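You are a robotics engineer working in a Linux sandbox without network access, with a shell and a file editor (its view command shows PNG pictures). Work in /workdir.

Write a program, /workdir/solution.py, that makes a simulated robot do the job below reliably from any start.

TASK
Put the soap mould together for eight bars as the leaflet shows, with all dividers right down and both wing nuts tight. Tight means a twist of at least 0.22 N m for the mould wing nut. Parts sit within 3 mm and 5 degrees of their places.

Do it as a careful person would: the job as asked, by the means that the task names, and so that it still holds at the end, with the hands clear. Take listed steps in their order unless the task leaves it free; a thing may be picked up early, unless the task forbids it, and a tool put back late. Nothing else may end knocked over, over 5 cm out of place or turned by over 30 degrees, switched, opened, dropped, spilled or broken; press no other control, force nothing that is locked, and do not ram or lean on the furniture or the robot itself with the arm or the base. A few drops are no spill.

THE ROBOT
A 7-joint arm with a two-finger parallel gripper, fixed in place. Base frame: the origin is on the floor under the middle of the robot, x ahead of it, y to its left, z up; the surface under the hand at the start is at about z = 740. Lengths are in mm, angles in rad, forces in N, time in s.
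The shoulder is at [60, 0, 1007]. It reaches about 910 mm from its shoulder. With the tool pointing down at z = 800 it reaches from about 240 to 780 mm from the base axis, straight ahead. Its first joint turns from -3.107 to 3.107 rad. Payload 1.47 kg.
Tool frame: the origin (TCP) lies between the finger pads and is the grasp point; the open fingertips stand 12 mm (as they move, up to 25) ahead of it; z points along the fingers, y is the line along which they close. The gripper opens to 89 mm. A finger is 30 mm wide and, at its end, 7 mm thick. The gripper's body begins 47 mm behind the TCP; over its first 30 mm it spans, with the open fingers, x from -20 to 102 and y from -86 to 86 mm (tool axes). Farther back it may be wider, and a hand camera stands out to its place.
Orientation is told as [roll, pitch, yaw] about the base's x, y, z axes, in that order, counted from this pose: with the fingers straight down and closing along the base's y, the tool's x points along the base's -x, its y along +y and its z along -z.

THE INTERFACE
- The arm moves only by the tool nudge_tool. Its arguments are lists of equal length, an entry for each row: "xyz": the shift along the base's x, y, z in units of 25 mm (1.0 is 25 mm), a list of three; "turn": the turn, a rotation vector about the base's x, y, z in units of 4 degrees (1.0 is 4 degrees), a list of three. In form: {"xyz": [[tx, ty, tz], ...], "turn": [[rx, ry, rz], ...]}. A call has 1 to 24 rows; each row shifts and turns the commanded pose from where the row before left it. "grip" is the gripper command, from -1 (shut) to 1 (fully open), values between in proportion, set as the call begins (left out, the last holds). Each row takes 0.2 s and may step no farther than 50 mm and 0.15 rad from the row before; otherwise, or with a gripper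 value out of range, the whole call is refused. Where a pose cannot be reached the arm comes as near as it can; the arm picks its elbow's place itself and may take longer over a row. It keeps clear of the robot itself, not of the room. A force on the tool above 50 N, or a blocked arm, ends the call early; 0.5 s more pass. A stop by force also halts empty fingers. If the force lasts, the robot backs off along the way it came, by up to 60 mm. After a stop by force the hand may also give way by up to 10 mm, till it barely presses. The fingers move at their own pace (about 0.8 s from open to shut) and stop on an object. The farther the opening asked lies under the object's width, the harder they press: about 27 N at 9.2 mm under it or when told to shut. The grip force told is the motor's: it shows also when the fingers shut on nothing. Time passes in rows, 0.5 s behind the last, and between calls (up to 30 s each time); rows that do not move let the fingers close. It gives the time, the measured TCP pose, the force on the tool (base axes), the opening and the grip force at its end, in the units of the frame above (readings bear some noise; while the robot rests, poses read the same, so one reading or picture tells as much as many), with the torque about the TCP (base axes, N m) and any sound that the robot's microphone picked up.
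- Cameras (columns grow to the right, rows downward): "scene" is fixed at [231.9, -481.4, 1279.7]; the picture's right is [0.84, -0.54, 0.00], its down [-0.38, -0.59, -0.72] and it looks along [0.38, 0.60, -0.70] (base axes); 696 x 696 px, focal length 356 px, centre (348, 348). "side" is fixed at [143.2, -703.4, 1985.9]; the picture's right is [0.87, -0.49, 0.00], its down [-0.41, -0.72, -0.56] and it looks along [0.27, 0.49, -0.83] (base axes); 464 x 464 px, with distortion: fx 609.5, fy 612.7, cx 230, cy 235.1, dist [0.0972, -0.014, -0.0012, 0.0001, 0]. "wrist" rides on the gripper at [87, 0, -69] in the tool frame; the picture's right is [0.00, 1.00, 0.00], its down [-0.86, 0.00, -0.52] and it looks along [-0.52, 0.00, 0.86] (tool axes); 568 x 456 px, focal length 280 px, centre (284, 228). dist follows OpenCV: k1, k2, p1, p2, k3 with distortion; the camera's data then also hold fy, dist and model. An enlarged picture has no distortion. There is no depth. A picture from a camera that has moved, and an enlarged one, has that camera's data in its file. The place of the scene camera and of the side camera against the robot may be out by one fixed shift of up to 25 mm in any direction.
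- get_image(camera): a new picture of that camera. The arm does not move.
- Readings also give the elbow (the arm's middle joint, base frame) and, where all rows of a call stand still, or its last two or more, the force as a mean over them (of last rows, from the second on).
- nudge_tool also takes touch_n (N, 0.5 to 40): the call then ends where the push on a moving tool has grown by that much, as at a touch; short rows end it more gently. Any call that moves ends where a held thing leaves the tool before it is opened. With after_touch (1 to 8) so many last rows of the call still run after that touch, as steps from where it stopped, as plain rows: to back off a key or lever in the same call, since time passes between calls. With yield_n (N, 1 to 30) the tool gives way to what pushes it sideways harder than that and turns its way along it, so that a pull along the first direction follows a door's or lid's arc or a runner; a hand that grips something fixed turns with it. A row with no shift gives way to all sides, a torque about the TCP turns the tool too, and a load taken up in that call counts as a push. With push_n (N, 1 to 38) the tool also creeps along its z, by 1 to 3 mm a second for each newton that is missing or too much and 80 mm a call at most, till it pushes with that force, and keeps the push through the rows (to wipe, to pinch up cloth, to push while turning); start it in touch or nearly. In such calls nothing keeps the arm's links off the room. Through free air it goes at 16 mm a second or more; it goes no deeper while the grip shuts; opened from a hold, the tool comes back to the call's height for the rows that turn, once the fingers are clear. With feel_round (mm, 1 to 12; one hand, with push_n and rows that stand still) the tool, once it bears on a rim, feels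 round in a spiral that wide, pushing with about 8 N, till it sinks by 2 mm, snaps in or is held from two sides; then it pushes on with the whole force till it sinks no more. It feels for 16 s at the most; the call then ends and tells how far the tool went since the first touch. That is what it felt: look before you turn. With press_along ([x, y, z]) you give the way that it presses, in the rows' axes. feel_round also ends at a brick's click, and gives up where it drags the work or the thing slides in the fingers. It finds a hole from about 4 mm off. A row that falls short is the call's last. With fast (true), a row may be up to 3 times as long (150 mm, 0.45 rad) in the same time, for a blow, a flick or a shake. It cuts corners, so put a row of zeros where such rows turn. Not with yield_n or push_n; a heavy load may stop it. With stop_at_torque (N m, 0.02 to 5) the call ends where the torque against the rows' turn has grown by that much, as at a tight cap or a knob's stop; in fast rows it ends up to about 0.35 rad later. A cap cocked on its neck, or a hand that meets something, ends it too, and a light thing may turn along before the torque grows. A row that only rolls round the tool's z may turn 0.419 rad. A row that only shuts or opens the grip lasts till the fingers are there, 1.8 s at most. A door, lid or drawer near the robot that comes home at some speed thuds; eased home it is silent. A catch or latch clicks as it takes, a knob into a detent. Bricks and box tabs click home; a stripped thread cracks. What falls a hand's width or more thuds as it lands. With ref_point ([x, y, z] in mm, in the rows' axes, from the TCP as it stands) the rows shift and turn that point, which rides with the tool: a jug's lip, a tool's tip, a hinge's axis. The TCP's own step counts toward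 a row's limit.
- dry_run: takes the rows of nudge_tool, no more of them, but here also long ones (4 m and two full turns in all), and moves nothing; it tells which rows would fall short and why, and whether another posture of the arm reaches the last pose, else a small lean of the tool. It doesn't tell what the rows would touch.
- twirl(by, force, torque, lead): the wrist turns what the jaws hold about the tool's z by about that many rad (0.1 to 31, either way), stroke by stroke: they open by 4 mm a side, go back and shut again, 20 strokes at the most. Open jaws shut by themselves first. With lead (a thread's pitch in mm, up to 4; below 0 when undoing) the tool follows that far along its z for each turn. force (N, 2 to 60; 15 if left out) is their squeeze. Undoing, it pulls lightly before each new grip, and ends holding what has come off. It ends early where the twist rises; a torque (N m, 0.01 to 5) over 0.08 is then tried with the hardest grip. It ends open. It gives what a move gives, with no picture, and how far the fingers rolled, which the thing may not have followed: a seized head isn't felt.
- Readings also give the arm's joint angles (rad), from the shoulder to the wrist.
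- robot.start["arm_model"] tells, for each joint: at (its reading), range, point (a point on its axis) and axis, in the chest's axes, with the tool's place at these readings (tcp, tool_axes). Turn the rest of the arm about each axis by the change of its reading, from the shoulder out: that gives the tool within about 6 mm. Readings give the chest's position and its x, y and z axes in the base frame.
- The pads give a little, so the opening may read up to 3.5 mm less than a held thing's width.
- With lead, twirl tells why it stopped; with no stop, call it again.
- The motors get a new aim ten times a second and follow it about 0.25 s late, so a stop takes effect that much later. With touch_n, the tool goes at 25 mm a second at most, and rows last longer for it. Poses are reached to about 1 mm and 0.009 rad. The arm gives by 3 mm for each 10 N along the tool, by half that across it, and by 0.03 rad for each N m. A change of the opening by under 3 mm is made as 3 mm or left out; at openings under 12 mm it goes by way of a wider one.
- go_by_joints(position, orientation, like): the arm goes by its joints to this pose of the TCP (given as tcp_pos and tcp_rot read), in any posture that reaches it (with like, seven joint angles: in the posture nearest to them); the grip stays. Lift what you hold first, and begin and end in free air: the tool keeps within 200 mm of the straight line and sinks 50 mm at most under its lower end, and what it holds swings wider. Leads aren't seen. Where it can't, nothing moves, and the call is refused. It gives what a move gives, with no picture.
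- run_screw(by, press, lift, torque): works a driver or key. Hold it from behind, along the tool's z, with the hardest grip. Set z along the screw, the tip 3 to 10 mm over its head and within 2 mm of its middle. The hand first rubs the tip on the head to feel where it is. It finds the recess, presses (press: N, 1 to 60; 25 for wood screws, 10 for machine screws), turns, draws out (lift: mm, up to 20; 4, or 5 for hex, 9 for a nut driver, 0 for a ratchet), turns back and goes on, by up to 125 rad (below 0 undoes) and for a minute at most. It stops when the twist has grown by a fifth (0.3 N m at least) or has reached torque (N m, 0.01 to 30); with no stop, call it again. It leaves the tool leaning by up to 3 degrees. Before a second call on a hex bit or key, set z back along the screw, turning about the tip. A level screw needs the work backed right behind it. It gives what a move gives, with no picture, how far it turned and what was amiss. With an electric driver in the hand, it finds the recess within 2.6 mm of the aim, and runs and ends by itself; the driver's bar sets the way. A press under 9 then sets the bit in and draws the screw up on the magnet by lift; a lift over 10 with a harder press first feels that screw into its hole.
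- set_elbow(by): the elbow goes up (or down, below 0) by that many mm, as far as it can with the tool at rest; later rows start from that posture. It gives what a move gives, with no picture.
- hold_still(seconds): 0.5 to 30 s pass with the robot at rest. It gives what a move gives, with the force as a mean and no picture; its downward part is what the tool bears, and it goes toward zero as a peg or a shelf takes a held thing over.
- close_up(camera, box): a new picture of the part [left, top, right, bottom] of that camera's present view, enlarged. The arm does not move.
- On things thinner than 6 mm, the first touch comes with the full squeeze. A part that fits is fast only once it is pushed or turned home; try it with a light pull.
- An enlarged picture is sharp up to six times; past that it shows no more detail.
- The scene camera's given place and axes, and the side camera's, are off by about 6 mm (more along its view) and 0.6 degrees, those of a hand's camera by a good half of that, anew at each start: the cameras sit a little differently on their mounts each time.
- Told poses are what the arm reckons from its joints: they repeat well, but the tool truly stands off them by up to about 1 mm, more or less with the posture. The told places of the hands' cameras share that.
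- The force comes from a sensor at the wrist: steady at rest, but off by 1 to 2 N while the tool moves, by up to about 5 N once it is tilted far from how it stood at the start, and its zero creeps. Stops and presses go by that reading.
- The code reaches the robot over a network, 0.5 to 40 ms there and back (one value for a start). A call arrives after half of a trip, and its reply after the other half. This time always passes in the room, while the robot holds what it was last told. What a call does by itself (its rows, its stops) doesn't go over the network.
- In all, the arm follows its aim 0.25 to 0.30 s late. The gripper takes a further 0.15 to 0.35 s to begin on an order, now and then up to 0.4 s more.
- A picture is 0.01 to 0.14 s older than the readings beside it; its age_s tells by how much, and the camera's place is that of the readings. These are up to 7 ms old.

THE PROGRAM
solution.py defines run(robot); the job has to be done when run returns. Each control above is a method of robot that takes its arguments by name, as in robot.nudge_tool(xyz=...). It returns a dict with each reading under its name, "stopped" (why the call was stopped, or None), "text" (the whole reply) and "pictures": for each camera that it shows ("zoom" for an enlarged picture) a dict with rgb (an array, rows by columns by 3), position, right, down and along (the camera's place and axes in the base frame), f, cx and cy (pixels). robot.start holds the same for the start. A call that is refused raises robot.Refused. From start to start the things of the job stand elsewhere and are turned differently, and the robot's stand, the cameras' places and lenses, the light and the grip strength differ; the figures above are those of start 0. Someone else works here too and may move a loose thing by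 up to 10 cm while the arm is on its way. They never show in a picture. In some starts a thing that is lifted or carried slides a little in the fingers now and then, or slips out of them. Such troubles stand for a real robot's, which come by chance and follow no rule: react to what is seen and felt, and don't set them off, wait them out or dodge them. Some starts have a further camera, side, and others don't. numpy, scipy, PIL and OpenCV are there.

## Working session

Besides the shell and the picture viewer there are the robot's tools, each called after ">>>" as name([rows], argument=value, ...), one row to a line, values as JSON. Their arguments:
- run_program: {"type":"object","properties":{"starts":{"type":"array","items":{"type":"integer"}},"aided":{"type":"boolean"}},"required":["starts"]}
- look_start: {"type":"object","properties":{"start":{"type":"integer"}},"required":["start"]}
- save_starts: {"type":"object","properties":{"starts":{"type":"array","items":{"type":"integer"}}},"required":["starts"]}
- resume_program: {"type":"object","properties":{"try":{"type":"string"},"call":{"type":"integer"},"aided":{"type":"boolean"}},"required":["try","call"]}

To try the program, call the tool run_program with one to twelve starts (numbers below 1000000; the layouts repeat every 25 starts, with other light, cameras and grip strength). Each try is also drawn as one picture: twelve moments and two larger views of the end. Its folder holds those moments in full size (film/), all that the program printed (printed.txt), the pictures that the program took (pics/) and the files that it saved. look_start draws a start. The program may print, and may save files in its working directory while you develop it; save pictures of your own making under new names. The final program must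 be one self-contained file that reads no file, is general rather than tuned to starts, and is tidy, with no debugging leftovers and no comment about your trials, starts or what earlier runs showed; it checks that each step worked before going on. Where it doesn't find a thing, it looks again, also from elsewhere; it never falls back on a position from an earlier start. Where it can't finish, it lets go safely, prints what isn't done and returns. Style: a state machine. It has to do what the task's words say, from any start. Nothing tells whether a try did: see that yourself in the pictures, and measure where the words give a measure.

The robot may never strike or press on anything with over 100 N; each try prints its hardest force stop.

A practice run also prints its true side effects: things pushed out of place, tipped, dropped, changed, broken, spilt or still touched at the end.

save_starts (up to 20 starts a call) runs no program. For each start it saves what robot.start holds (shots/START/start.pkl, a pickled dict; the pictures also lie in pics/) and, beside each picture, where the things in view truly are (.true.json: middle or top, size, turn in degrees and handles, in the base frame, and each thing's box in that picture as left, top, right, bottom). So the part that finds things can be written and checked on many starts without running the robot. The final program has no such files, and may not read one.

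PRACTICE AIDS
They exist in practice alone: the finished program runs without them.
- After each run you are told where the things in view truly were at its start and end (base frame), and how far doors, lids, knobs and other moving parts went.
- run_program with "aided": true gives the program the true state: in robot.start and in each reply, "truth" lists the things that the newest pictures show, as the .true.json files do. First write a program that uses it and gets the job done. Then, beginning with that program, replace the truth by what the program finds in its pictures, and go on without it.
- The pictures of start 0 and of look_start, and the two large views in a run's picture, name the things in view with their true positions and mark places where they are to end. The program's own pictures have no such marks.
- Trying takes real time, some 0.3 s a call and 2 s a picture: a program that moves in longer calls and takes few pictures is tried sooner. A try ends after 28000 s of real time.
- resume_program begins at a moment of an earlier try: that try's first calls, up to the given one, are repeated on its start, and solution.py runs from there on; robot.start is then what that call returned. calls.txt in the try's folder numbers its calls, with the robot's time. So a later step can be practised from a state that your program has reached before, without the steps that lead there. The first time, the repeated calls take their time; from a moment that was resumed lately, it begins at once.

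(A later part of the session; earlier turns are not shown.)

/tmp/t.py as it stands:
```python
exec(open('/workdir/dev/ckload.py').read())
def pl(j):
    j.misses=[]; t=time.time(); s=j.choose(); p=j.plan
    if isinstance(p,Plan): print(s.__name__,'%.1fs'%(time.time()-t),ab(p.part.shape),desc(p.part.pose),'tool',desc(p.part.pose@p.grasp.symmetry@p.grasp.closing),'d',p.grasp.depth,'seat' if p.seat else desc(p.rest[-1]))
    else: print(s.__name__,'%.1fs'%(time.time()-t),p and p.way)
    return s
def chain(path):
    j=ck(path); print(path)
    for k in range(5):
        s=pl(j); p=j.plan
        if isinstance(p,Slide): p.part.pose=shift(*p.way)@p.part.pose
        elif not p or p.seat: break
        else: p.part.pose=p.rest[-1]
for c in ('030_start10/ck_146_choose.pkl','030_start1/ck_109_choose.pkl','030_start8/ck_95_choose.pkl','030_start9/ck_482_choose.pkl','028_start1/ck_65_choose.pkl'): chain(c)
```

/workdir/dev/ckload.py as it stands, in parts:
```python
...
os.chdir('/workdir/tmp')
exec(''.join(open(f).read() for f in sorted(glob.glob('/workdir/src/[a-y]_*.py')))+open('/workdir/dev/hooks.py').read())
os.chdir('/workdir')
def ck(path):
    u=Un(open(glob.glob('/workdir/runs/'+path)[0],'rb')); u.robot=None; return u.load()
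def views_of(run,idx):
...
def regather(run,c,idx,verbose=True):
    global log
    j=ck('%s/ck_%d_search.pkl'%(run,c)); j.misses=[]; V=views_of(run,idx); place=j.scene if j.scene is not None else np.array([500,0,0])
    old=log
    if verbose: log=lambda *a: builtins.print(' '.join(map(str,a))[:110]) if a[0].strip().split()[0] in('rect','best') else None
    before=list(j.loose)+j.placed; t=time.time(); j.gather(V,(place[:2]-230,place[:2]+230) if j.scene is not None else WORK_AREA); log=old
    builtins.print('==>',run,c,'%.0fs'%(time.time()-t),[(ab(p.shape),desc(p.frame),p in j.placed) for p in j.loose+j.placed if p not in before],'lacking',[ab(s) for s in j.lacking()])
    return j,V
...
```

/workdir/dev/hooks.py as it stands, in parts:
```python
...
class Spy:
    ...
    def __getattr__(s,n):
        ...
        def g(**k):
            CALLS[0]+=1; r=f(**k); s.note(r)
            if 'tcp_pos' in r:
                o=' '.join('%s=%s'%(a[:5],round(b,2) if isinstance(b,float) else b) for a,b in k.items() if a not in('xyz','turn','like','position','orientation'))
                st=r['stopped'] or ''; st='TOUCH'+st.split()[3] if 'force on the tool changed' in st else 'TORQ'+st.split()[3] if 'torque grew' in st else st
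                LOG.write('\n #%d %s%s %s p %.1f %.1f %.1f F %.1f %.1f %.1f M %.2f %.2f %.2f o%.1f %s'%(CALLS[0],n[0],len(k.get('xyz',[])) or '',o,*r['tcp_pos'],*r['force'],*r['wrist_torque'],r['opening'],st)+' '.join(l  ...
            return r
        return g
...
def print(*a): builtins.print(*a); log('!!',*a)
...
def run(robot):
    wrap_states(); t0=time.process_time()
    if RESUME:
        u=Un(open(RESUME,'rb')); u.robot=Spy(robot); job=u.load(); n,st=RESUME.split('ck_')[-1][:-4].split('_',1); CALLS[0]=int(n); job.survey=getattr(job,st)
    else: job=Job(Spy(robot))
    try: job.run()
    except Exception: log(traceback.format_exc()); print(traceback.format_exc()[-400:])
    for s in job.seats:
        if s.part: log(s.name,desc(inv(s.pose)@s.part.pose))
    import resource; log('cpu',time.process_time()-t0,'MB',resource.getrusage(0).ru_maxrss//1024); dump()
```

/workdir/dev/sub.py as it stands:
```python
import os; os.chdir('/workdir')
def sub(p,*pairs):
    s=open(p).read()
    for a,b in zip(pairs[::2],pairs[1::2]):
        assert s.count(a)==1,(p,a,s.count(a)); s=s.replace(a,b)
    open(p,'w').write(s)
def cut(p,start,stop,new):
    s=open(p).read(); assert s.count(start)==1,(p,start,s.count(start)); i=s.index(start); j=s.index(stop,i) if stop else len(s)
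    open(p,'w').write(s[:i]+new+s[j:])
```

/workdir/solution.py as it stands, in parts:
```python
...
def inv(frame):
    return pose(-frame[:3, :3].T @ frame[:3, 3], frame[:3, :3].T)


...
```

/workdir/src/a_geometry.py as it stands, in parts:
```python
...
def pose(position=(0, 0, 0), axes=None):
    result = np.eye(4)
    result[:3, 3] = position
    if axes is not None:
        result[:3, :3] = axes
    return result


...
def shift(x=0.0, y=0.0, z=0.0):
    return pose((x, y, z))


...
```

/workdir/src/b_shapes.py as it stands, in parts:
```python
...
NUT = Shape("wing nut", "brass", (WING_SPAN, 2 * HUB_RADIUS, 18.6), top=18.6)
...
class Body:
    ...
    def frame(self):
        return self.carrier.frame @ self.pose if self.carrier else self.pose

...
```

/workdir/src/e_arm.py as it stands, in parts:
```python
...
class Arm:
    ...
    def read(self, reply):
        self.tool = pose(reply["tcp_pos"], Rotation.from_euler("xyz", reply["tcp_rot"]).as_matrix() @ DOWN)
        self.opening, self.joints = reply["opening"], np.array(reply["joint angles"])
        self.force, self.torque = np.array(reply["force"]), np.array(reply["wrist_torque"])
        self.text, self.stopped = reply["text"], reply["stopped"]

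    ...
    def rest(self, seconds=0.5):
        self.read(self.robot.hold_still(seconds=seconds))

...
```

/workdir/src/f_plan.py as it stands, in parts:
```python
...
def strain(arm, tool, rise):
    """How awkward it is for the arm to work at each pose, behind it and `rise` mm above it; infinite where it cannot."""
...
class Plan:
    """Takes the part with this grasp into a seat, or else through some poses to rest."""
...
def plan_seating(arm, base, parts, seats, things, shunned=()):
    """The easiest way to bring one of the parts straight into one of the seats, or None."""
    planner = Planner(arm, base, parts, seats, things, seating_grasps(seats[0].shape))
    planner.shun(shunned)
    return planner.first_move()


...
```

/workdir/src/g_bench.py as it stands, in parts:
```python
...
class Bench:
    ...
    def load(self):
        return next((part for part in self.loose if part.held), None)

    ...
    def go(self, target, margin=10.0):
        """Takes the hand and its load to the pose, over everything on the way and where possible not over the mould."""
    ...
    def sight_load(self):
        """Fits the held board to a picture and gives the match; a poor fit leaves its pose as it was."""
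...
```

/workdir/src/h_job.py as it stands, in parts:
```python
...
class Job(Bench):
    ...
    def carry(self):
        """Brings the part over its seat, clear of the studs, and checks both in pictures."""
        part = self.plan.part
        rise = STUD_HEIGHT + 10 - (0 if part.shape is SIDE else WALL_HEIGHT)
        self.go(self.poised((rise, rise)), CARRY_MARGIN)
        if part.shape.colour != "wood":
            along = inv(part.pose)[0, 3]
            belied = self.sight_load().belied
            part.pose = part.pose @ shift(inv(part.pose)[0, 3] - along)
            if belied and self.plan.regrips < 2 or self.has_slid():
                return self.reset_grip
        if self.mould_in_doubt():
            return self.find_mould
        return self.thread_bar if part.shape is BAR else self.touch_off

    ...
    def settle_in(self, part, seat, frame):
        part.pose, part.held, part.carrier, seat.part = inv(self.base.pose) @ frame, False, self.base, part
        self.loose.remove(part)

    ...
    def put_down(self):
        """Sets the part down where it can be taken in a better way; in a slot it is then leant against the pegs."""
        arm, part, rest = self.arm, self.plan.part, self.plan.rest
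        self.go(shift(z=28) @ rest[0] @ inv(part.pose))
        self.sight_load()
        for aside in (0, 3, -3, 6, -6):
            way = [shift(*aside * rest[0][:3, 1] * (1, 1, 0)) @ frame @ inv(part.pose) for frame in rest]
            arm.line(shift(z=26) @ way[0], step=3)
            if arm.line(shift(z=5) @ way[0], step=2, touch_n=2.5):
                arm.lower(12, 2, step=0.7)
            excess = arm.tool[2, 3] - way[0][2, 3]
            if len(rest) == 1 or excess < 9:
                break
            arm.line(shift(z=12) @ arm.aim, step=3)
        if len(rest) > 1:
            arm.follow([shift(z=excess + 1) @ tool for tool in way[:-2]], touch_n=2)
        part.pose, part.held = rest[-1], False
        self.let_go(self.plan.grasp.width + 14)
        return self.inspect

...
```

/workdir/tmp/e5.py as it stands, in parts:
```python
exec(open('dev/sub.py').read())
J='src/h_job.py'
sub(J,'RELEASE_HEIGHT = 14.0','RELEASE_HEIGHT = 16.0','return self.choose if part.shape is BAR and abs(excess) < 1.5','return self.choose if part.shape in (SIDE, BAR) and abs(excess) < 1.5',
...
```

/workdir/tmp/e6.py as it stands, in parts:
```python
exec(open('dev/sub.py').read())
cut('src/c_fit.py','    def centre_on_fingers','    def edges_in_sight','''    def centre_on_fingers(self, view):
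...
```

```bash
cd /workdir && python3 - <<'E'
exec(open('dev/sub.py').read())
sub('src/h_job.py','''        self.go(shift(z=28) @ rest[0] @ inv(part.pose))
        self.sight_load()
''','''        self.sight_load()
        self.go(shift(z=28) @ rest[0] @ inv(part.pose))
        self.sight_load()
''')
sub('dev/ckload.py',"u.robot=None; return u.load()","u.robot=None; j=u.load(); j.arm.__dict__.setdefault('out_of_reach',[]); return j")
sub('dev/hooks.py',"job=u.load(); n,st","job=u.load(); job.arm.__dict__.setdefault('out_of_reach',[]); n,st",
"LOG.write('\\n #%d %s%s %s p","LOG.write('\\n #%d %s%s %s p")
E
cat > /tmp/u.py <<'E'
exec(open('/tmp/t.py').read().split('for c in')[0])
chain('033_start55/ck_243_choose.pkl'); chain('033_start57/ck_946_choose.pkl')
regather('033_start35',604,[91,92,93,94],False)
# nominal plans
for r in sorted(glob.glob('runs/028*')+glob.glob('runs/033*')):
    f=sorted(glob.glob(r+'/ck_[34]?_choose.pkl'))[0]; j=ck(f[5:]); j.misses=[]; out=[]
    while True:
        empty=[s for s in j.seats if not s.part]
        if empty[0].shape is NUT: break
        seats=[s for s in empty if s.shape is empty[0].shape]; parts=[p for p in j.loose if p.shape is empty[0].shape]
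        p=plan_seating(j.arm,j.base,parts,seats,j.things)
        if not p: out.append('NONE'); p=Plan(parts[0],None,seats[0])
        else: out.append('%.0f'%(p.grasp.cost+strain(j.arm,p.part.frame@p.grasp.symmetry@p.grasp.closing,40)+strain(j.arm,j.base.pose@p.seat.pose@p.grasp.holding,60)))
        j.settle_in(p.part,p.seat,j.base.pose@p.seat.pose)
    print(r[5:],*out)
E
python3 /tmp/u.py | cut -c1-200
```

```text
033_start55/ck_243_choose.pkl
approach 2.8s SE [352.77 -51.27 746.00 | -90.00 0.00 -125.81] tool [338.75 -27.97 768.58 | 180.00 -28.00 -125.81] d 10.800000000000011 [329.20 -143.49 804.50 | -152.00 90.00 0.00]
approach 0.1s SE [329.20 -143.49 804.50 | -152.00 90.00 0.00] tool [374.25 -167.45 842.50 | 180.00 50.00 -28.00] d 28 seat
033_start57/ck_946_choose.pkl
approach 1.6s CD [561.74 -42.37 755.56 | 88.27 -11.08 166.38] tool [553.26 -66.38 767.00 | -178.30 -0.91 -13.98] d 16 [516.66 434.16 799.25 | 90.00 -53.82 0.01]
approach 0.1s CD [536.22 -225.98 795.39 | 1.05 0.09 180.00] tool [514.23 -226.05 791.84 | 178.95 -0.09 -0.00] d 28 seat
==> 033_start35 604 3s [('CB', '[575.74 142.24 820.33 | 4.19 -0.16 -77.22]', False)] lacking []
028_start0 0 0 0 0 0 0 0 0 2 3
028_start1 0 4 0 0 0 0 0 0 0 0
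028_start11 0 0 0 2 0 0 0 0 1 inf
028_start27 0 0 0 0 0 0 0 0 0 3
028_start29 0 0 0 0 0 0 0 0 4 4
028_start3 0 2 0 0 0 0 0 0 2 3
028_start30 0 0 0 0 0 0 0 0 4 6
028_start34 0 0 0 0 0 0 0 0 0 7
028_start7 0 0 0 4 0 0 0 0 3 6
028_start8 0 4 0 0 1 0 0 0 0 5
033_start26 0 4 0 0 0 0 0 0 0 0
033_start33 0 4 0 0 1 0 0 0 0 5
033_start34 0 0 0 0 0 0 0 0 0 7
033_start35 0 0 0 0 0 0 0 0 0 5
033_start53 0 2 0 0 0 0 0 0 2 3
033_start54 0 0 0 0 0 0 0 0 4 4
033_start55 0 0 0 0 0 0 0 0 4 6
033_start57 0 0 0 4 0 0 0 0 3 6
```

```bash
cd /workdir; ls; ls src dev | head -80; wc -l src/*.py; cat mk; cat dev/x16.py; cat dev/x0.py
```

```text
__pycache__
dev
lg
lgs
mk
mont.py
pics
pk.py
runs
shots
show_truth.py
solution.py
src
src_bak1
src_bak2
src_bak3
src_bak4
start0
sv
tmp
dev:
ckload.py
hooks.py
sub.py
t1.py
t10.py
t11.py
t12.py
t13.py
t14.py
t15.py
t16.py
t17.py
t18.py
t19.py
t2.py
t20.py
t21.py
t22.py
t23.py
t24.py
t25.py
t26.py
t3.py
t4.py
t5.py
t6.py
t7.py
t8.py
t9.py
util.py
x0.py
x1.py
x10.py
x11.py
x12.py
x13.py
x14.py
x15.py
x16.py
x17.py
x2.py
x3.py
x4.py
x5.py
x6.py
x7.py
x8.py
x9.py
x_base.py

src:
a_geometry.py
b_shapes.py
c_fit.py
d_find.py
d_nut.py
e_arm.py
f_plan.py
f_plan_nut.py
g_bench.py
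h_job.py
   102 src/a_geometry.py
   146 src/b_shapes.py
   284 src/c_fit.py
   176 src/d_find.py
    87 src/d_nut.py
   254 src/e_arm.py
   377 src/f_plan.py
    81 src/f_plan_nut.py
   287 src/g_bench.py
   721 src/h_job.py
  2515 total
#!/bin/sh
cd /workdir; cat src/[a-y]_*.py dev/hooks.py "$@" > solution.py; python3 -m py_compile solution.py
# injected drops
class D: rng=None; left=None; count={}; P=(0.65,0.05); part=None
_f2=Arm.follow
JOB=[]
_init=Job.__init__
def init(self,robot):
    _init(self,robot); JOB.append(self)
    D.rng=np.random.default_rng(int(np.asarray(robot.start['pictures']['wrist']['rgb'],float).sum())%100000+SEED)
    D.first=FIRST[D.rng.integers(len(FIRST))]
Job.__init__=init
FIRST=(0,2,4,5,8)
SEED=1
def follow2(self,poses,**k):
    if not self.holding or not JOB or not JOB[0].load:
        D.left=None; return _f2(self,poses,**k)
    job=JOB[0]
    if D.left is None:
        key=(job.load.shape.name,len(job.placed)); n=D.count.get(key,0)
        D.left=D.rng.uniform(0,36) if D.rng.random()<D.P[min(n,1)] and len(job.placed)>=D.first else 1e9
        D.count[key]=n+1
    prev=self.aim
    for i,p in enumerate(poses):
        d,a=gap(prev,p); prev=p
        D.left-=1 if d>15 or a>.05 else .12
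        if D.left<0 and 'grip' not in k and 'push_n' not in k:
            if i and not _f2(self,poses[:i],**k): return False
            self.holding=False; D.left=None
            log('DROP',ab(job.load.shape),'at',desc(self.tool@job.load.pose),'in base',apply(inv(job.base.pose),apply(self.tool@job.load.pose,job.load.shape.middle)))
            rest=poses[i:i+4]; rest+=[rest[-1]]*(5-len(rest))
            _f2(self,rest,grip=float(np.clip(2*(self.opening+9)/FULL_OPENING-1,-1,1)))
            self.grip(0)
            if self.opening>1.2:
                log('DROP did not fall'); self.holding=True; D.left=1e9
                return _f2(self,poses[i+4:],**k) if poses[i+4:] else True
            raise Trouble("the part has left the fingers")
    return _f2(self,poses,**k)
Arm.follow=follow2
```

```bash
cd /workdir; cat src/h_job.py
```

```text
# ---------------------------------------------------------------- the job

PATIENCE, SETBACK_EFFORT = 150, 5
LONGEST_HAUL = 36.0
RELEASE_HEIGHT = 16.0
CARRY_MARGIN = 22.0
ACROSS_TRIES = (0, 0.7, -0.7, 0, 1.3, -1.3, 0.4, -0.4, 1.9, -1.9)
HOLE_TRIES = [(0, 0)] + [(radius * math.cos(angle), radius * math.sin(angle))
                         for radius, count in ((1.1, 6), (2.1, 9)) for angle in np.arange(count) * 2 * math.pi / count]
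JAM_TRIES = ((0, 0), (0, 0), (0.8, 0), (-0.8, 0), (0, 0.7), (0, -0.7), (1.6, 0), (-1.6, 0))
TIGHT = 0.34


class Job(Bench):
    """A state machine: each state is a method that gives the next state, or None at the end."""

    def __init__(self, robot):
        super().__init__(robot)
        self.plan = self.offset = self.scene = None
        self.nut = self.seat = self.nut_grasp = self.axis = None
        self.hauled = self.mould_checked = False
        self.misses = []
        self.effort = 0

    def run(self):
        """Steps through the states; gives up where much effort has brought no further part into the mould."""
        state, most_placed = self.survey, 0
        while state:
            try:
                state = state()
            except Exception as trouble:  # whatever has gone wrong, the hand has to be freed
                self.count_setback(trouble)
                state = self.break_out if state == self.recover else self.recover
            self.effort += 1
            if len(self.placed) > most_placed:
                self.effort, most_placed = 0, len(self.placed)
            if state and self.effort > PATIENCE:
                state = self.give_up()

    def count_setback(self, reason):
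        print("Setback:", reason)
        self.effort += SETBACK_EFFORT

    # -- getting to know the table

    def survey(self):
        arm = self.arm
        arm.grip(FULL_OPENING)
        arm.unwind(SURVEY_SPOTS[0][0] * DEG)
        views = self.scan_table()
        frame = self.find_base(views)
        if frame is None:
            raise Trouble("the base of the mould is not to be seen")
        self.base, middle = Body(BASE, frame), frame[:3, 3]
        turned = [self.view_from(pose(np.r_[middle[:2], 935], tool_axes(arm.bearing(middle) + turn)))
                  for turn in (math.pi / 2, -math.pi / 2)]
        if not self.calibrate(views + turned):
            self.base = None
            raise Trouble("the pictures of the base do not agree")
        self.find_parts(views)
        return self.choose

    def choose(self):
        """Picks the next step of the leaflet and the part for it."""
        empty = [seat for seat in self.seats if not seat.part]
        if not empty:
            return self.finish
        shape, intruder = empty[0].shape, next((part for part in self.loose if self.lies_on_mould(part)), None)
        if intruder and intruder.shape is not shape:
            return self.shift_part(intruder)
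        in_the_way = [seat for seat in self.seats[self.seats.index(empty[0]):] if seat.part and seat.shape is not shape]
        if in_the_way:
            return self.undo(in_the_way[-1])
        seats = [seat for seat in empty if seat.shape is shape]
        if shape in (SIDE, NUT) and len(seats) == 2 and not self.hauled and self.haulage() is not None:
            return self.haul
        parts = [intruder] if intruder else [part for part in self.loose if part.shape is shape]
        if not parts:
            return self.search
        if shape is NUT:
            self.nut, self.seat = parts[0], seats[0]
            return self.study_nut
        self.plan = plan_seating(self.arm, self.base, parts, seats, self.things, self.misses)
        return self.approach if self.plan else self.shift_part(parts[0])

    def lies_on_mould(self, part):
        """Whether a loose board is in the way of the parts that are still to go in."""
        room = box(-STUD_X - 14, STUD_X + 14, -GROOVE_Y - 12, GROOVE_Y + 12, 2, 200)[None]
        return part.shape is not NUT and separation(part.frame, part.shape.solids, self.base.pose, room) < 0

    def shift_part(self, part):
        """Sets about moving a part to a better place: in the fingers or, where they keep missing it, by sliding it."""
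        seats = [seat for seat in self.seats if seat.shape is part.shape and not seat.part]
        self.plan = len(self.misses) < 2 and plan_shifting(self.arm, self.base, part, seats, self.things, self.misses)
        return self.approach if self.plan else self.make_room(part)

    def studs(self):
        """The tips of the studs, the one nearer to the shoulder first."""
        tips = apply(self.base.pose, [(x, 0, STUD_HEIGHT) for x in (-STUD_X, STUD_X)])
        return sorted(tips, key=lambda tip: norm(tip - self.arm.shoulder))

    def haulage(self):
        """The shift of the mould that brings its far stud well within reach; None if needless or blocked."""
        near, far = self.studs()
        spare = self.arm.spare_reach(pose(far + 35 * EZ, tool_axes(0)))
        way = unit(near - far) * min(38 - spare, LONGEST_HAUL)
        room = clearance(shift(*way) @ self.base.pose, BASE.solids, self.others(self.base, *self.placed))
        return way if spare < 22 and room > 3 else None

    def haul(self):
        """Draws the mould a little nearer by the tip of its near stud."""
        arm, way = self.arm, self.haulage()
        self.hauled = True
        arm.grip(30)
        tool = pose(self.studs()[0] + (fingertip_reach(6) - 8) * EZ, tool_axes(math.atan2(-way[1], -way[0])))
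        self.go(shift(z=25) @ tool)
        if arm.line(tool, step=3, touch_n=4):
            arm.grip(0)
            if arm.opening > 3:
                arm.line(shift(*way) @ tool, step=3, touch_n=25)
                self.base.pose = shift(*(arm.tool - tool)[:2, 3]) @ self.base.pose
        self.let_go(30)
        self.take_stock(self.scan_round(self.base.pose[:3, 3]))
        return self.choose

    def undo(self, seat):
        """Takes a part out again, because one that has to go in before it has come out of its seat."""
        if seat.shape is NUT:
            return self.give_up
        part = self.unseat(seat)
        self.plan = plan_shifting(self.arm, self.base, part, [seat], self.things)
        return self.approach if self.plan else self.give_up

    # -- boards

    def approach(self):
        """Brings the hand in front of the part and makes sure that it is still there."""
        part, grasp = self.plan.part, self.plan.grasp
        part.pose = expected = part.pose @ grasp.symmetry
        self.arm.grip(grasp.opening)
        view = self.view_from(part.pose @ grasp.closing @ shift(z=-STANDOFF))
        starts = [expected]
        if part.shape in (SIDE, END) and abs(expected[2, 2]) > 0.95:
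            starts.append(expected @ turned_over(part.shape, EZ))
        match = self.sight_loose([view], part, starts, (4, 2.5, 1.5, 0.8))
        if match.seen > 30 and not match.convincing:
            part.pose = expected
            return self.lose(part)
        distance, angle = gap(expected @ grasp.closing, part.pose @ grasp.closing)
        return self.take if distance < 8 and angle < 5 * DEG else self.choose

    def take(self):
        arm, part, grasp = self.arm, self.plan.part, self.plan.grasp
        target = part.pose @ grasp.closing
        self.misses.append(target)
        arm.line(target @ shift(z=-36), step=15)
        if not arm.line(target @ shift(z=1.5 * (grasp.depth < 4)), step=4, touch_n=5) and gap(arm.tool, target)[0] > 2.5:
            raise Trouble("the fingers met something beside the " + part.shape.name)
        arm.grip(0)
        if abs(arm.opening - grasp.width + 0.8) > 3:
            raise Trouble("the fingers have not closed on the " + part.shape.name)
        off = change_between(target, arm.tool) * (1, 0, 1, 0, 1, 0)
        part.pose, part.held, arm.holding = inv(nudged(grasp.holding, off)), True, True
        if not arm.line(shift(z=25) @ arm.aim, step=6, touch_n=15):
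            raise Trouble("the %s is stuck" % part.shape.name)
        self.misses.clear()
        return self.carry if self.plan.seat else self.put_down

    def home(self):
        """Where the held part is to end: between the grooves that take it, as they really stand."""
        seat = self.plan.seat
        goal, holders = seat.pose, {END: SIDE, CROSS_DIVIDER: SIDE, LONG_DIVIDER: END}.get(seat.shape)
        if holders:
            ends = [apply(inv(goal) @ holder.part.pose, (apply(inv(holder.pose), goal[:3, 3])[0], 2, 0))
                    for holder in self.seats if holder.shape is holders]
            left, right = sorted(ends, key=lambda end: end[0])
            goal = goal @ flat_pose(0, (left[1] + right[1]) / 2, 0, math.atan2(*(right - left)[1::-1]))
        return self.base.pose @ goal

    def poised(self, heights, along=0.0, across=(0.0, 0.0)):
        """The tool's pose that holds the part's two lower corners, the far one first, so high over the seat's mouth."""
        part = self.plan.part
        length, _, height = part.shape.size
        far = -math.copysign(1, inv(part.pose)[0, 3])
        turn = far * np.array([0, heights[1] - heights[0], across[0] - across[1]]) / length
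        offset = pose((far * along, np.mean(across), self.plan.seat.entry + np.mean(heights)), rot(turn))
        return self.home() @ shift(z=-height) @ offset @ shift(z=height) @ inv(part.pose)

    def carry(self):
        """Brings the part over its seat, clear of the studs, and checks both in pictures."""
        part = self.plan.part
        rise = STUD_HEIGHT + 10 - (0 if part.shape is SIDE else WALL_HEIGHT)
        self.go(self.poised((rise, rise)), CARRY_MARGIN)
        if part.shape.colour != "wood":
            along = inv(part.pose)[0, 3]
            belied = self.sight_load().belied
            part.pose = part.pose @ shift(inv(part.pose)[0, 3] - along)
            if belied and self.plan.regrips < 2 or self.has_slid():
                return self.reset_grip
        if self.mould_in_doubt():
            return self.find_mould
        return self.thread_bar if part.shape is BAR else self.touch_off

    def mould_in_doubt(self):
        """Looks at the mould; right after it has been looked at from all sides, one poor picture does not count."""
        checked, self.mould_checked = self.mould_checked, False
        return not self.mould_stands() and not checked

    def has_slid(self):
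        distance, angle = gap(inv(self.plan.part.pose), self.plan.grasp.holding)
        return distance > 8 or angle > 4 * DEG

    def reset_grip(self):
        """Stands a part that may have slid on the table to take it anew; a divider stays between the fingers for that."""
        arm, part, grasp = self.arm, self.plan.part, self.plan.grasp
        self.count_setback("the %s has to be gripped anew" % part.shape.name)
        self.plan.regrips += 1
        target, hang = plan_standing(arm, part.shape, grasp, self.things), 0.4 * part.shape.size[0]
        part.pose = inv(grasp.holding)
        self.go(shift(z=hang) @ target, hang)
        arm.line(shift(z=-3) @ target, step=2.5, touch_n=8)
        if part.shape not in DIVIDERS:
            part.pose, part.held = target @ part.pose, False
            self.let_go(grasp.opening)
            return self.inspect
        arm.holding = False
        arm.grip(grasp.width + 8)
        arm.line(target, step=3, touch_n=6)
        arm.holding = True
        arm.grip(0)
        arm.line(shift(z=20) @ target, step=6)
        starts = [part.pose @ shift(along) for along in (0, -4, 4, -8, 8, -13, 13, -19, 19)]
        if self.eye.best_fit([arm.look()], part, starts, slack(3, 0.1, 0.3, 0.1, 0.15, 0.1), self.things,
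                             (3, 1.5, 0.8)).share > 0.8:
            along = shift(inv(part.pose)[0, 3] - grasp.holding[0, 3])
            self.plan.grasp = replace(grasp, closing=along @ grasp.closing, holding=along @ grasp.holding)
        part.pose = inv(self.plan.grasp.holding)
        return self.carry

    def touch_off(self):
        """Presses the board's lower edge down beside its groove, which levels it and tells its height."""
        arm, part, seat = self.arm, self.plan.part, self.plan.seat
        aside = (math.copysign(0.4 * part.shape.size[1] + 4, inv(seat.pose)[1, 3]),) * 2
        for _ in range(3):
            if not arm.line(self.poised((20, 20), 0, aside), self.poised((14, 14), 0, aside), step=4, touch_n=3):
                break
            arm.line(self.poised((5, 5), 0, aside), step=2.5, touch_n=3)
            arm.line(self.poised((-4, -4), 0, aside), step=1, touch_n=6)
            excess = arm.press() - self.poised((0, 0))[2, 3]
            level = pose(arm.tool[:3, 3], self.home()[:3, :3])
            tilt = rot_vector((inv(level) @ arm.tool @ part.pose)[:3, :3]) * EY
            part.pose = inv(arm.tool) @ shift(z=-excess) @ level @ spin(-tilt) @ inv(level) @ arm.tool @ part.pose
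            if self.has_slid():
                break
            arm.line(self.poised((3.5, 3.5), 0, aside), step=3)
            if abs(excess) < 2.5:
                arm.line(self.poised((3.5, 3.5)), step=3)
                self.sight_mould()
                return self.enter
        arm.line(shift(z=30) @ arm.aim, step=6)
        return self.reset_grip

    def dip(self, start, stop, onward, lean):
        """Swings a corner down from one pose to the next and moves it onward; tells whether it is in its groove.

        A corner that misses lands on the groove's edge, or it pushes a loose side outwards by more than `lean`.
        """
        arm = self.arm
        arm.line(start, step=2, turn=0.01)
        if arm.follow([blend(start, stop, share) for share in np.linspace(0.1, 1, 10)], touch_n=2.5, stop_at_torque=0.14):
            arm.line(onward, step=0.6, touch_n=3)
            if self.plan.part.shape not in (END, CROSS_DIVIDER) or self.sides_stand(lean):
                return True
            arm.line(stop, step=1)
        arm.line(start, step=1)
        return False

    def enter(self):
        """Sets the far corner into its groove, moves it to the groove's end and then lowers the near corner."""
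        arm, shape = self.arm, self.plan.part.shape
        back, forth = {SIDE: (-3, 5), LONG_DIVIDER: (-1.4, 2.4)}.get(shape, (-1.8, 2))
        for far in ACROSS_TRIES:
            start, stop, ahead = (self.poised((height, 2.5), along, (far, far))
                                  for height, along in ((2.5, back), (-3, back), (-3, forth)))
            if self.dip(start, stop, ahead, 4):
                break
        else:
            raise Trouble("the %s does not find its groove" % shape.name)
        along = forth - gap(arm.aim, ahead)[0]
        home = along - 0.6 if shape is SIDE and along < forth - 0.1 else 0
        for near in ACROSS_TRIES:
            across = far, 0.6 * far + near
            if self.dip(self.poised((-3, 2.5), along, across), self.poised((-3, -3), along, across),
                        self.poised((-3, -3), home, across), 2.5):
                self.offset = home, 0.7 * np.array(across)
< truncated lines 296-407 >
...    """Forgets a loose part that is not where it was thought to be, and has it looked for round that place."""
        self.count_setback("a %s %s" % (part.shape.name, why))
        self.scene = self.arm.tool[:3, 3] if part.held else part.middle
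        self.loose.remove(part)
        return self.search

    def make_room(self, part):
        self.plan, self.misses = plan_sliding(self.arm, part, self.things), []
        return self.slide if self.plan else self.lose(part, "cannot be taken as it seems to lie")

    def slide(self):
        """Presses the fingertips on a part that lies too near to other things and slides it into the open."""
        arm, part = self.arm, self.plan.part
        self.count_setback("a %s has no room round it for the fingers" % part.shape.name)
        arm.grip(0)
        self.go(shift(z=20) @ self.plan.tool, 5)
        if arm.lower(32, 3, step=1.5):
            arm.line(shift(z=-3) @ arm.aim, step=1)
            start = arm.tool
            arm.line(shift(*self.plan.way) @ arm.aim, step=3, touch_n=12)
            part.pose = shift(*(arm.tool - start)[:2, 3]) @ part.pose
        arm.line(shift(z=50) @ arm.aim, step=6)
        return self.choose if part.shape is NUT else self.inspect

    def take_stock(self, views):
        """Checks the known things against the views; follows a mould that has moved and forgets parts that are gone."""
        base = self.base
        matches = self.sight_mould(views)
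        whole = self.mould_match(matches)
        if whole.seen > 150 and whole.share < 0.55 and not matches[base].convincing:
            frame = self.find_base(views)
            if frame is not None:
                base.pose = min((frame, frame @ HALF_TURN), key=lambda option: gap(option, base.pose)[1])
                matches = self.sight_mould(views)
        for seat in self.seats:
            if seat.part in self.unsecured and matches[seat.part].belied:
                seat.part = None
        for part in self.loose[:]:
            if not part.held and part.shape is not NUT:
                before = part.pose
                match = self.sight_loose(views, part, [before], (3, 1.5, 1))
                if match.belied:
                    self.loose.remove(part)
                elif not match.convincing or gap(before, part.pose)[0] < 3:
                    part.pose = before

    def lacking(self):
        """The shapes of the parts that are neither in the mould nor known to lie anywhere."""
        shapes = [seat.shape for seat in self.seats if not seat.part]
        for part in self.loose:
            shapes.remove(part.shape)
        return shapes

    def gather(self, views, area):
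        """Takes stock and looks for every part that is lacking; one that turns up in its seat counts as placed."""
        self.take_stock(views)
        for shape in self.lacking():
            part = self.find_stray(views, shape, area)
            if part:
                self.loose.append(part)
                for seat, turn in itertools.product(self.seats, symmetries(shape)):
                    distance, angle = gap(shift(z=-1) @ self.base.pose @ seat.pose, part.frame @ turn)
                    if seat.shape is shape is not NUT and not seat.part and distance < 3 and angle < 4 * DEG:
                        self.settle_in(part, seat, part.frame @ turn)

    def search(self):
        """Looks round the place of a setback and, if a part is still lacking, all over the table."""
        self.arm.grip(FULL_OPENING)
        place, self.scene = self.scene, None
        if place is not None:
            self.gather(self.scan_round(place), (place[:2] - 230, place[:2] + 230))
        for mirrored in (False, True):
            if self.lacking():
                self.gather(self.scan_table(mirrored), WORK_AREA)
        if self.lacking():
            self.count_setback("not to be found: " + ", ".join(shape.name for shape in self.lacking()))
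            self.scene, self.effort = self.base.pose[:3, 3], self.effort + PATIENCE // 4
        return self.choose

    def find_mould(self):
        """Looks at the mould from all sides; a part in the hand is set down if an earlier one has come out."""
        self.count_setback("the mould does not look as it did")
        load, place = self.load, self.base.pose[:3, 3]
        self.gather(self.scan_round(place, 1130), (place[:2] - 300, place[:2] + 300))
        if not load:
            return self.choose
        if next(seat for seat in self.seats if not seat.part).shape is load.shape:
            self.mould_checked = True
            return self.carry_nut if load.shape is NUT else self.carry
        return self.put_nut_down if load.shape is NUT else self.find_rest

    def find_rest(self):
        """Finds a way to leave the board that is in the hand."""
        seats = [seat for seat in self.seats if seat.shape is self.load.shape and not seat.part]
        self.plan = plan_shifting(self.arm, self.base, self.load, seats, self.things, held=self.plan.grasp)
        return self.put_down if self.plan else self.lay_down

    def lay_down(self):
        """Lowers the load onto the most open spot of the table, however it is held, and lets it go there."""
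        arm, load = self.arm, self.load
        spot = free_spots(arm, self.things, 1)[0]
        tool = pose(spot, tool_axes(arm.bearing(spot)))
        self.go(shift(z=30) @ resting(tool @ load.pose, load.shape, TABLE_Z) @ inv(load.pose))
        arm.lower(60, 3, step=2)
        self.scene = spot
        self.loose.remove(load)
        self.let_go(arm.opening + 20)
        return self.search

    def recover(self):
        """Frees the hand after a setback and picks the job up again."""
        arm, load = self.arm, self.load
        held, arm.holding = arm.holding, False
        arm.rest()
        if load and held and arm.opening > 1.2:
            arm.holding = True
            if arm.line(arm.eased(arm.polar(shift(z=60) @ arm.aim)), step=4, touch_n=8):
                if load.shape is NUT:
                    return self.put_nut_down
                return self.reset_grip if self.plan.seat else self.find_rest
            if load.shape is NUT and min(norm(apply(arm.tool, load.pose[:3, 3]) - tip) for tip in self.studs()) < 15:
                self.leave_on_thread()
        self.scene = arm.tool[:3, 3]
        if self.load:
            self.loose.remove(load)
        self.let_go(WING_SPAN + 10 if self.axis is not None else arm.opening + 8)
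        arm.ease_joints()
        if self.axis is not None:
            return self.rejoin_nut
        return self.search if self.base else self.survey

    def break_out(self):
        """Goes by the joints into an easy posture where the hand cannot be led out of the one that it is in."""
        self.arm.unwind(self.arm.bearing(self.arm.tool[:3, 3]))
        return self.recover

    def give_up(self):
        """Sets down what the hand holds, takes the hand clear and tells what is not done."""
        print("Not done:", ", ".join(seat.name for seat in self.seats if not seat.part))
        try:
            if self.load:
                self.lay_down()
            self.let_go(WING_SPAN + 20)
        except Exception as trouble:
            print("The hand may not be clear:", trouble)

    def finish(self):
        """Takes the hand clear and has a last look."""
        self.go(self.overhead(self.base.pose[:3, 3], 1100))
        print("The mould is together." if self.mould_stands() else "The mould does not look as the leaflet shows it.")

    # -- the wing nuts

    def study_nut(self):
        """Looks closely at how the nut rests, from above and from where the hand will take it."""
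        arm, nut = self.arm, self.nut
        expected, level = nut.middle, Relief(self.others(nut)).under(nut.middle)
        arm.grip(50)
        self.go(self.overhead(expected, level + 200))
        views = [self.close_view(nut, 90)]
        share = self.outline(views).search(nut, level)
        if share > 0.3 and norm((nut.middle - expected)[:2]) > 20:
            return self.study_nut
        if share < 0.6:
            return self.lose(nut)
        grasp = plan_nut_grasp(arm, nut, self.things)
        if grasp:
            self.go(shift(z=40) @ grasp.tool)
            views.append(self.close_view(nut))
            outline = self.outline(views)
            if outline.fit(nut, slack(3, 3, 3, 10, 10, 10), level) < 0.88 and outline.search(nut, level) < 0.7:
                return self.lose(nut)
            grasp = plan_nut_grasp(arm, nut, self.things, grasp.tool)
        self.nut_grasp = grasp
        return self.take_nut if grasp else self.make_room(nut)

    def take_nut(self):
        """Takes the nut with the fingertips right down on what it lies on."""
        arm, nut, grasp = self.arm, self.nut, self.nut_grasp
        arm.grip(grasp.opening)
        self.go(shift(z=24) @ grasp.tool, 3)
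        if arm.lower(21, 5, step=3):
            raise Trouble("the fingers met something beside the wing nut")
        arm.settle(shift(z=2) @ grasp.tool, 0.4)
        if arm.lower(4.5, 3, step=0.5):
            arm.line(shift(z=1.2) @ arm.aim)
        arm.grip(0)
        if abs(arm.opening - grasp.width + 0.5) > 2.5:
            raise Trouble("the fingers have not closed on the wing nut")
        nut.pose, nut.held, arm.holding = inv(arm.tool) @ nut.pose, True, True
        if not arm.line(shift(z=30) @ arm.aim, step=6, touch_n=15):
            raise Trouble("the wing nut is stuck")
        self.sight_nut(slack(2, 2, 2, 8, 8, 8))
        return self.carry_nut if grasp.for_screwing else self.put_nut_down

    def put_nut_down(self):
        arm, nut = self.arm, self.nut
        target = plan_nut_rest(arm, nut, self.things)
        if target is None:
            return self.lay_down
        self.go(shift(z=14) @ target)
        self.sight_nut(slack(2, 2, 2, 8, 8, 8))
        if not arm.lower(apply(arm.aim @ nut.pose, np.concatenate(NUT_PIECES))[:, 2].min() - TABLE_Z - 4, 4, step=3):
            arm.lower(7, 3, step=0.6)
        nut.pose, nut.held, arm.holding = arm.tool @ nut.pose, False, False
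        arm.grip(arm.opening + 14)
        arm.line(shift(z=50) @ arm.aim, step=10)
        return self.choose

    def sight_nut(self, freedom):
        """Fits the held nut to a picture; a poor fit leaves its pose as it was."""
        nut, before = self.nut, self.nut.pose
        if self.outline([self.close_view(nut)]).fit(nut, freedom) < 0.8:
            nut.pose = before

    def stud_hold(self, heading, height, offset=(0, 0)):
        """The tool's pose that holds the nut upright, this high over the tip of the stud."""
        top = apply(self.base.pose @ self.seat.pose, (*offset, self.seat.entry + height))
        axes = tool_axes(self.arm.bearing(top) + heading)
        return pose(top - axes @ self.nut.pose[:3, 3], axes)

    def carry_nut(self):
        arm, nut, heading = self.arm, self.nut, 110 * DEG
        self.go(self.stud_hold(heading, 8))
        if self.mould_in_doubt():
            return self.find_mould
        self.sight_nut(slack(1, 0.3, 1, 1, 3, 3))
        if nut.pose[2, 2] > -math.cos(7 * DEG):
            raise Trouble("the wing nut has tipped in the fingers")
        for offset in HOLE_TRIES:
            arm.line(self.stud_hold(heading, 2, offset))
            arm.line(self.stud_hold(heading, -7, offset), step=0.8, touch_n=3)
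            if arm.tool[2, 3] < self.stud_hold(heading, -3.3)[2, 3]:
                return self.start_nut
            arm.line(self.stud_hold(heading, 2, offset))
        raise Trouble("the wing nut does not find its stud")

    def twist(self, axis, angle, step=0.2, **options):
        """Turns the hand round the stud, clockwise from above for an angle above zero."""
        count = math.ceil(abs(angle) / step)
        return self.arm.follow([shift(*axis) @ spin(-EZ * angle * (k + 1) / count) @ shift(*-axis) @ self.arm.aim
                                for k in range(count)], **options)

    def start_nut(self):
        """Turns the nut under a light push until the thread has it."""
        arm, nut = self.arm, self.nut
        for _ in range(3):
            axis = apply(arm.tool, nut.pose[:3, 3])
            self.twist(axis, arm.heading(arm.tool) + 110 * DEG, push_n=4)
            arm.rest()
            arm.aim = arm.tool.copy()
            if not arm.line(shift(z=3) @ arm.aim, step=0.6, touch_n=4):
                self.leave_on_thread()
                return self.screw
            self.twist(axis, arm.heading(arm.tool) - 110 * DEG)
            arm.lower(8, 3, step=0.8)
        raise Trouble("the wing nut does not take the thread")

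    def leave_on_thread(self):
        arm, nut = self.arm, self.nut
        nut.pose, nut.held, arm.holding = arm.tool @ nut.pose, False, False
        self.axis = nut.pose[:3, 3].copy()

    def regrip(self):
        """Opens wide enough to pass the wings, goes back half a turn and takes the hub again."""
        arm = self.arm
        arm.grip(WING_SPAN + 10)
        level = apply(self.base.pose @ self.seat.pose, (0, 0, 2.5 + fingertip_reach(2 * HUB_RADIUS)))[2]
        arm.line(pose(np.r_[self.axis[:2], level], tool_axes(arm.bearing(self.axis) + arm.heading(arm.tool))))
        self.twist(self.axis, -math.pi, 0.35)
        arm.grip(0)
        if abs(arm.opening - 2 * HUB_RADIUS) > 4:
            if arm.opening < HUB_RADIUS:
                self.axis = None
                self.loose.remove(self.nut)
            raise Trouble("the fingers have not closed on the wing nut")

    def rejoin_nut(self):
        """Comes back over a nut that is on its thread, with the hand turned anew."""
        arm = self.arm
        self.go(pose(self.axis + (0, 0, 60), tool_axes(arm.bearing(self.axis) - 60 * DEG - 20 * DEG * (self.effort % 3))))
        self.sight_mould()
        self.axis = apply(self.base.pose, self.seat.pose[:3, 3])
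        return self.screw

    def screw(self):
        """Runs the nut down by half turns until the twist grows."""
        arm = self.arm
        for _ in range(24):
            self.regrip()
            before = arm.force
            if not self.twist(self.axis, math.pi, stop_at_torque=0.12):
                return self.tighten
            self.axis[:2] += np.clip(0.06 * (arm.force - before)[:2], -0.4, 0.4)
        raise Trouble("the wing nut does not come down")

    def tighten(self):
        arm, twists = self.arm, [0.0] * 3
        for _ in range(60):
            if arm.heading(arm.tool) < -115 * DEG:
                self.regrip()
            self.twist(self.axis, 3 * DEG)
            twists.append(arm.torque[2])
            if np.mean(twists[-4:]) > TIGHT:
                break
        else:
            raise Trouble("the wing nut does not get tight")
        self.settle_in(self.nut, self.seat, flat_pose(*apply(self.base.pose, self.seat.pose[:3, 3]), yaw_of(arm.tool)))
        self.axis = None
        self.let_go(WING_SPAN + 10)
        return self.choose


def run(robot):
    Job(robot).run()
```

```bash
cd /workdir; sed -n 294,410p src/h_job.py
```

```text
                        self.poised((-3, -3), home, across), 2.5):
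                self.offset = home, 0.7 * np.array(across)
                return self.sink
        raise Trouble("the %s does not find its second groove" % shape.name)

    def thread_bar(self):
        """Finds the stud with the bar's hole."""
        arm = self.arm
        if not arm.line(self.poised((4, 4)), step=4, touch_n=3):
            raise Trouble("the clamp bar touched the stud too early")
        self.sight_mould()
        for along, across in HOLE_TRIES:
            arm.line(self.poised((2, 2), along, (across, across)))
            if arm.line(self.poised((-4, -4), along, (across, across)), step=0.9, touch_n=3):
                self.offset = 0.7 * along, 0.7 * np.array([across, across])
                return self.sink
            arm.line(self.poised((2, 2), along, (across, across)))
        raise Trouble("the clamp bar does not find its stud")

    def sink(self):
        """Lowers the part, easing it past whatever it catches on, and lets go.

        A board between the loose sides is let go a little above its place: held fast, it would lever them over.
        """
        arm, part, seat = self.arm, self.plan.part, self.plan.seat
        along, across = self.offset
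        height = (0 if part.shape in (SIDE, BAR) else RELEASE_HEIGHT) - seat.entry
        for ahead, aside in JAM_TRIES:
            goal = self.poised((height, height), along + ahead, across + aside)
            arm.line(shift(z=arm.aim[2, 3] - goal[2, 3]) @ goal, step=0.8, touch_n=6)
            if not arm.line(shift(z=-3) @ goal, step=2, touch_n=5):
                arm.press()
            excess = arm.tool[2, 3] - goal[2, 3]
            if excess < 4:
                break
            arm.line(shift(z=3.5) @ arm.aim)
        self.settle_in(part, seat, self.home())
        self.let_go(self.plan.grasp.opening)
        return self.choose if part.shape in (SIDE, BAR) and abs(excess) < 1.5 else self.press_home

    def settle_in(self, part, seat, frame):
        part.pose, part.held, part.carrier, seat.part = inv(self.base.pose) @ frame, False, self.base, part
        self.loose.remove(part)

    def let_go(self, opening):
        arm = self.arm
        arm.holding = False
        arm.line(pose(np.r_[arm.aim[:2, 3], arm.tool[2, 3]], arm.aim[:3, :3]))
        arm.grip(opening)
        arm.line(*(arm.eased(arm.polar(arm.aim @ shift(z=-back)), least) for back, least in ((20, 2), (STANDOFF, 8))), step=10)

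    def press_home(self):
        """Presses on the part's top with the fingertips and feels whether it is right down."""
        arm, part, seat = self.arm, self.plan.part, self.plan.seat
        level, heights = apply(self.base.pose, seat.pose[:3, 3])[2], []
        arm.line(shift(z=seat.entry / 2) @ arm.aim)
        arm.grip(0)
        upright = pose(axes=tool_axes(arm.bearing(arm.aim[:3, 3]) + arm.heading(arm.aim)))
        leans = [blend(upright, arm.aim, share)[:3, :3] for share in np.linspace(0, 1.2, 7)]
        for share in (-0.3, 0.3):
            spot = np.r_[apply(part.frame, (share * part.shape.size[0], 0, 0))[:2], level]
            tools = [fingertips_on(spot, axes) for axes in leans]
            for tool in [tool for tool in tools if strain(arm, tool, seat.entry + 6) < math.inf][:1]:
                arm.line(shift(z=seat.entry + 6) @ tool, step=8, touch_n=4)
                for step in (3, 1.5):
                    arm.line(shift(z=-5) @ tool, step=step, touch_n=6)
                heights.append(arm.tool[2, 3] - tool[2, 3])
                arm.line(shift(z=seat.entry + 6) @ tool, step=10)
        if heights and max(np.abs(heights)) < 2.2:
            return self.choose if self.mould_stands() else self.find_mould
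        self.count_setback("%s is not right down" % seat.name)
        self.unseat(seat)
        part.pose = shift(z=np.mean(heights or [0])) @ part.pose
        return self.inspect

    def unseat(self, seat):
        part, seat.part = seat.part, None
        part.pose, part.carrier = part.frame, None
        self.loose.append(part)
        return part

    def put_down(self):
        """Sets the part down where it can be taken in a better way; in a slot it is then leant against the pegs."""
        arm, part, rest = self.arm, self.plan.part, self.plan.rest
        self.sight_load()
        self.go(shift(z=28) @ rest[0] @ inv(part.pose))
        self.sight_load()
        for aside in (0, 3, -3, 6, -6):
            way = [shift(*aside * rest[0][:3, 1] * (1, 1, 0)) @ frame @ inv(part.pose) for frame in rest]
            arm.line(shift(z=26) @ way[0], step=3)
            if arm.line(shift(z=5) @ way[0], step=2, touch_n=2.5):
                arm.lower(12, 2, step=0.7)
            excess = arm.tool[2, 3] - way[0][2, 3]
            if len(rest) == 1 or excess < 9:
                break
            arm.line(shift(z=12) @ arm.aim, step=3)
        if len(rest) > 1:
            arm.follow([shift(z=excess + 1) @ tool for tool in way[:-2]], touch_n=2)
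        part.pose, part.held = rest[-1], False
        self.let_go(self.plan.grasp.width + 14)
        return self.inspect

    def inspect(self):
        """Looks from two sides at a part that has been set down."""
        arm, part = self.arm, self.plan.part
        arm.grip(FULL_OPENING)
        top, turn = apply(part.pose, corners(part.shape.bounds))[:, 2].max(), rot(EZ * arm.bearing(part.middle))
        views = [self.view_from(self.overhead(part.middle + turn @ (-20, aside, 0), top + 190)) for aside in (-70, 70)]
        return self.choose if self.refit(views, part, (6, 4, 2.5, 1.5, 1)).convincing else self.lose(part)

    # -- setbacks

    def lose(self, part, why="is not where it was"):
        """Forgets a loose part that is not where it was thought to be, and has it looked for round that place."""
        self.count_setback("a %s %s" % (part.shape.name, why))
        self.scene = self.arm.tool[:3, 3] if part.held else part.middle
        self.loose.remove(part)
```

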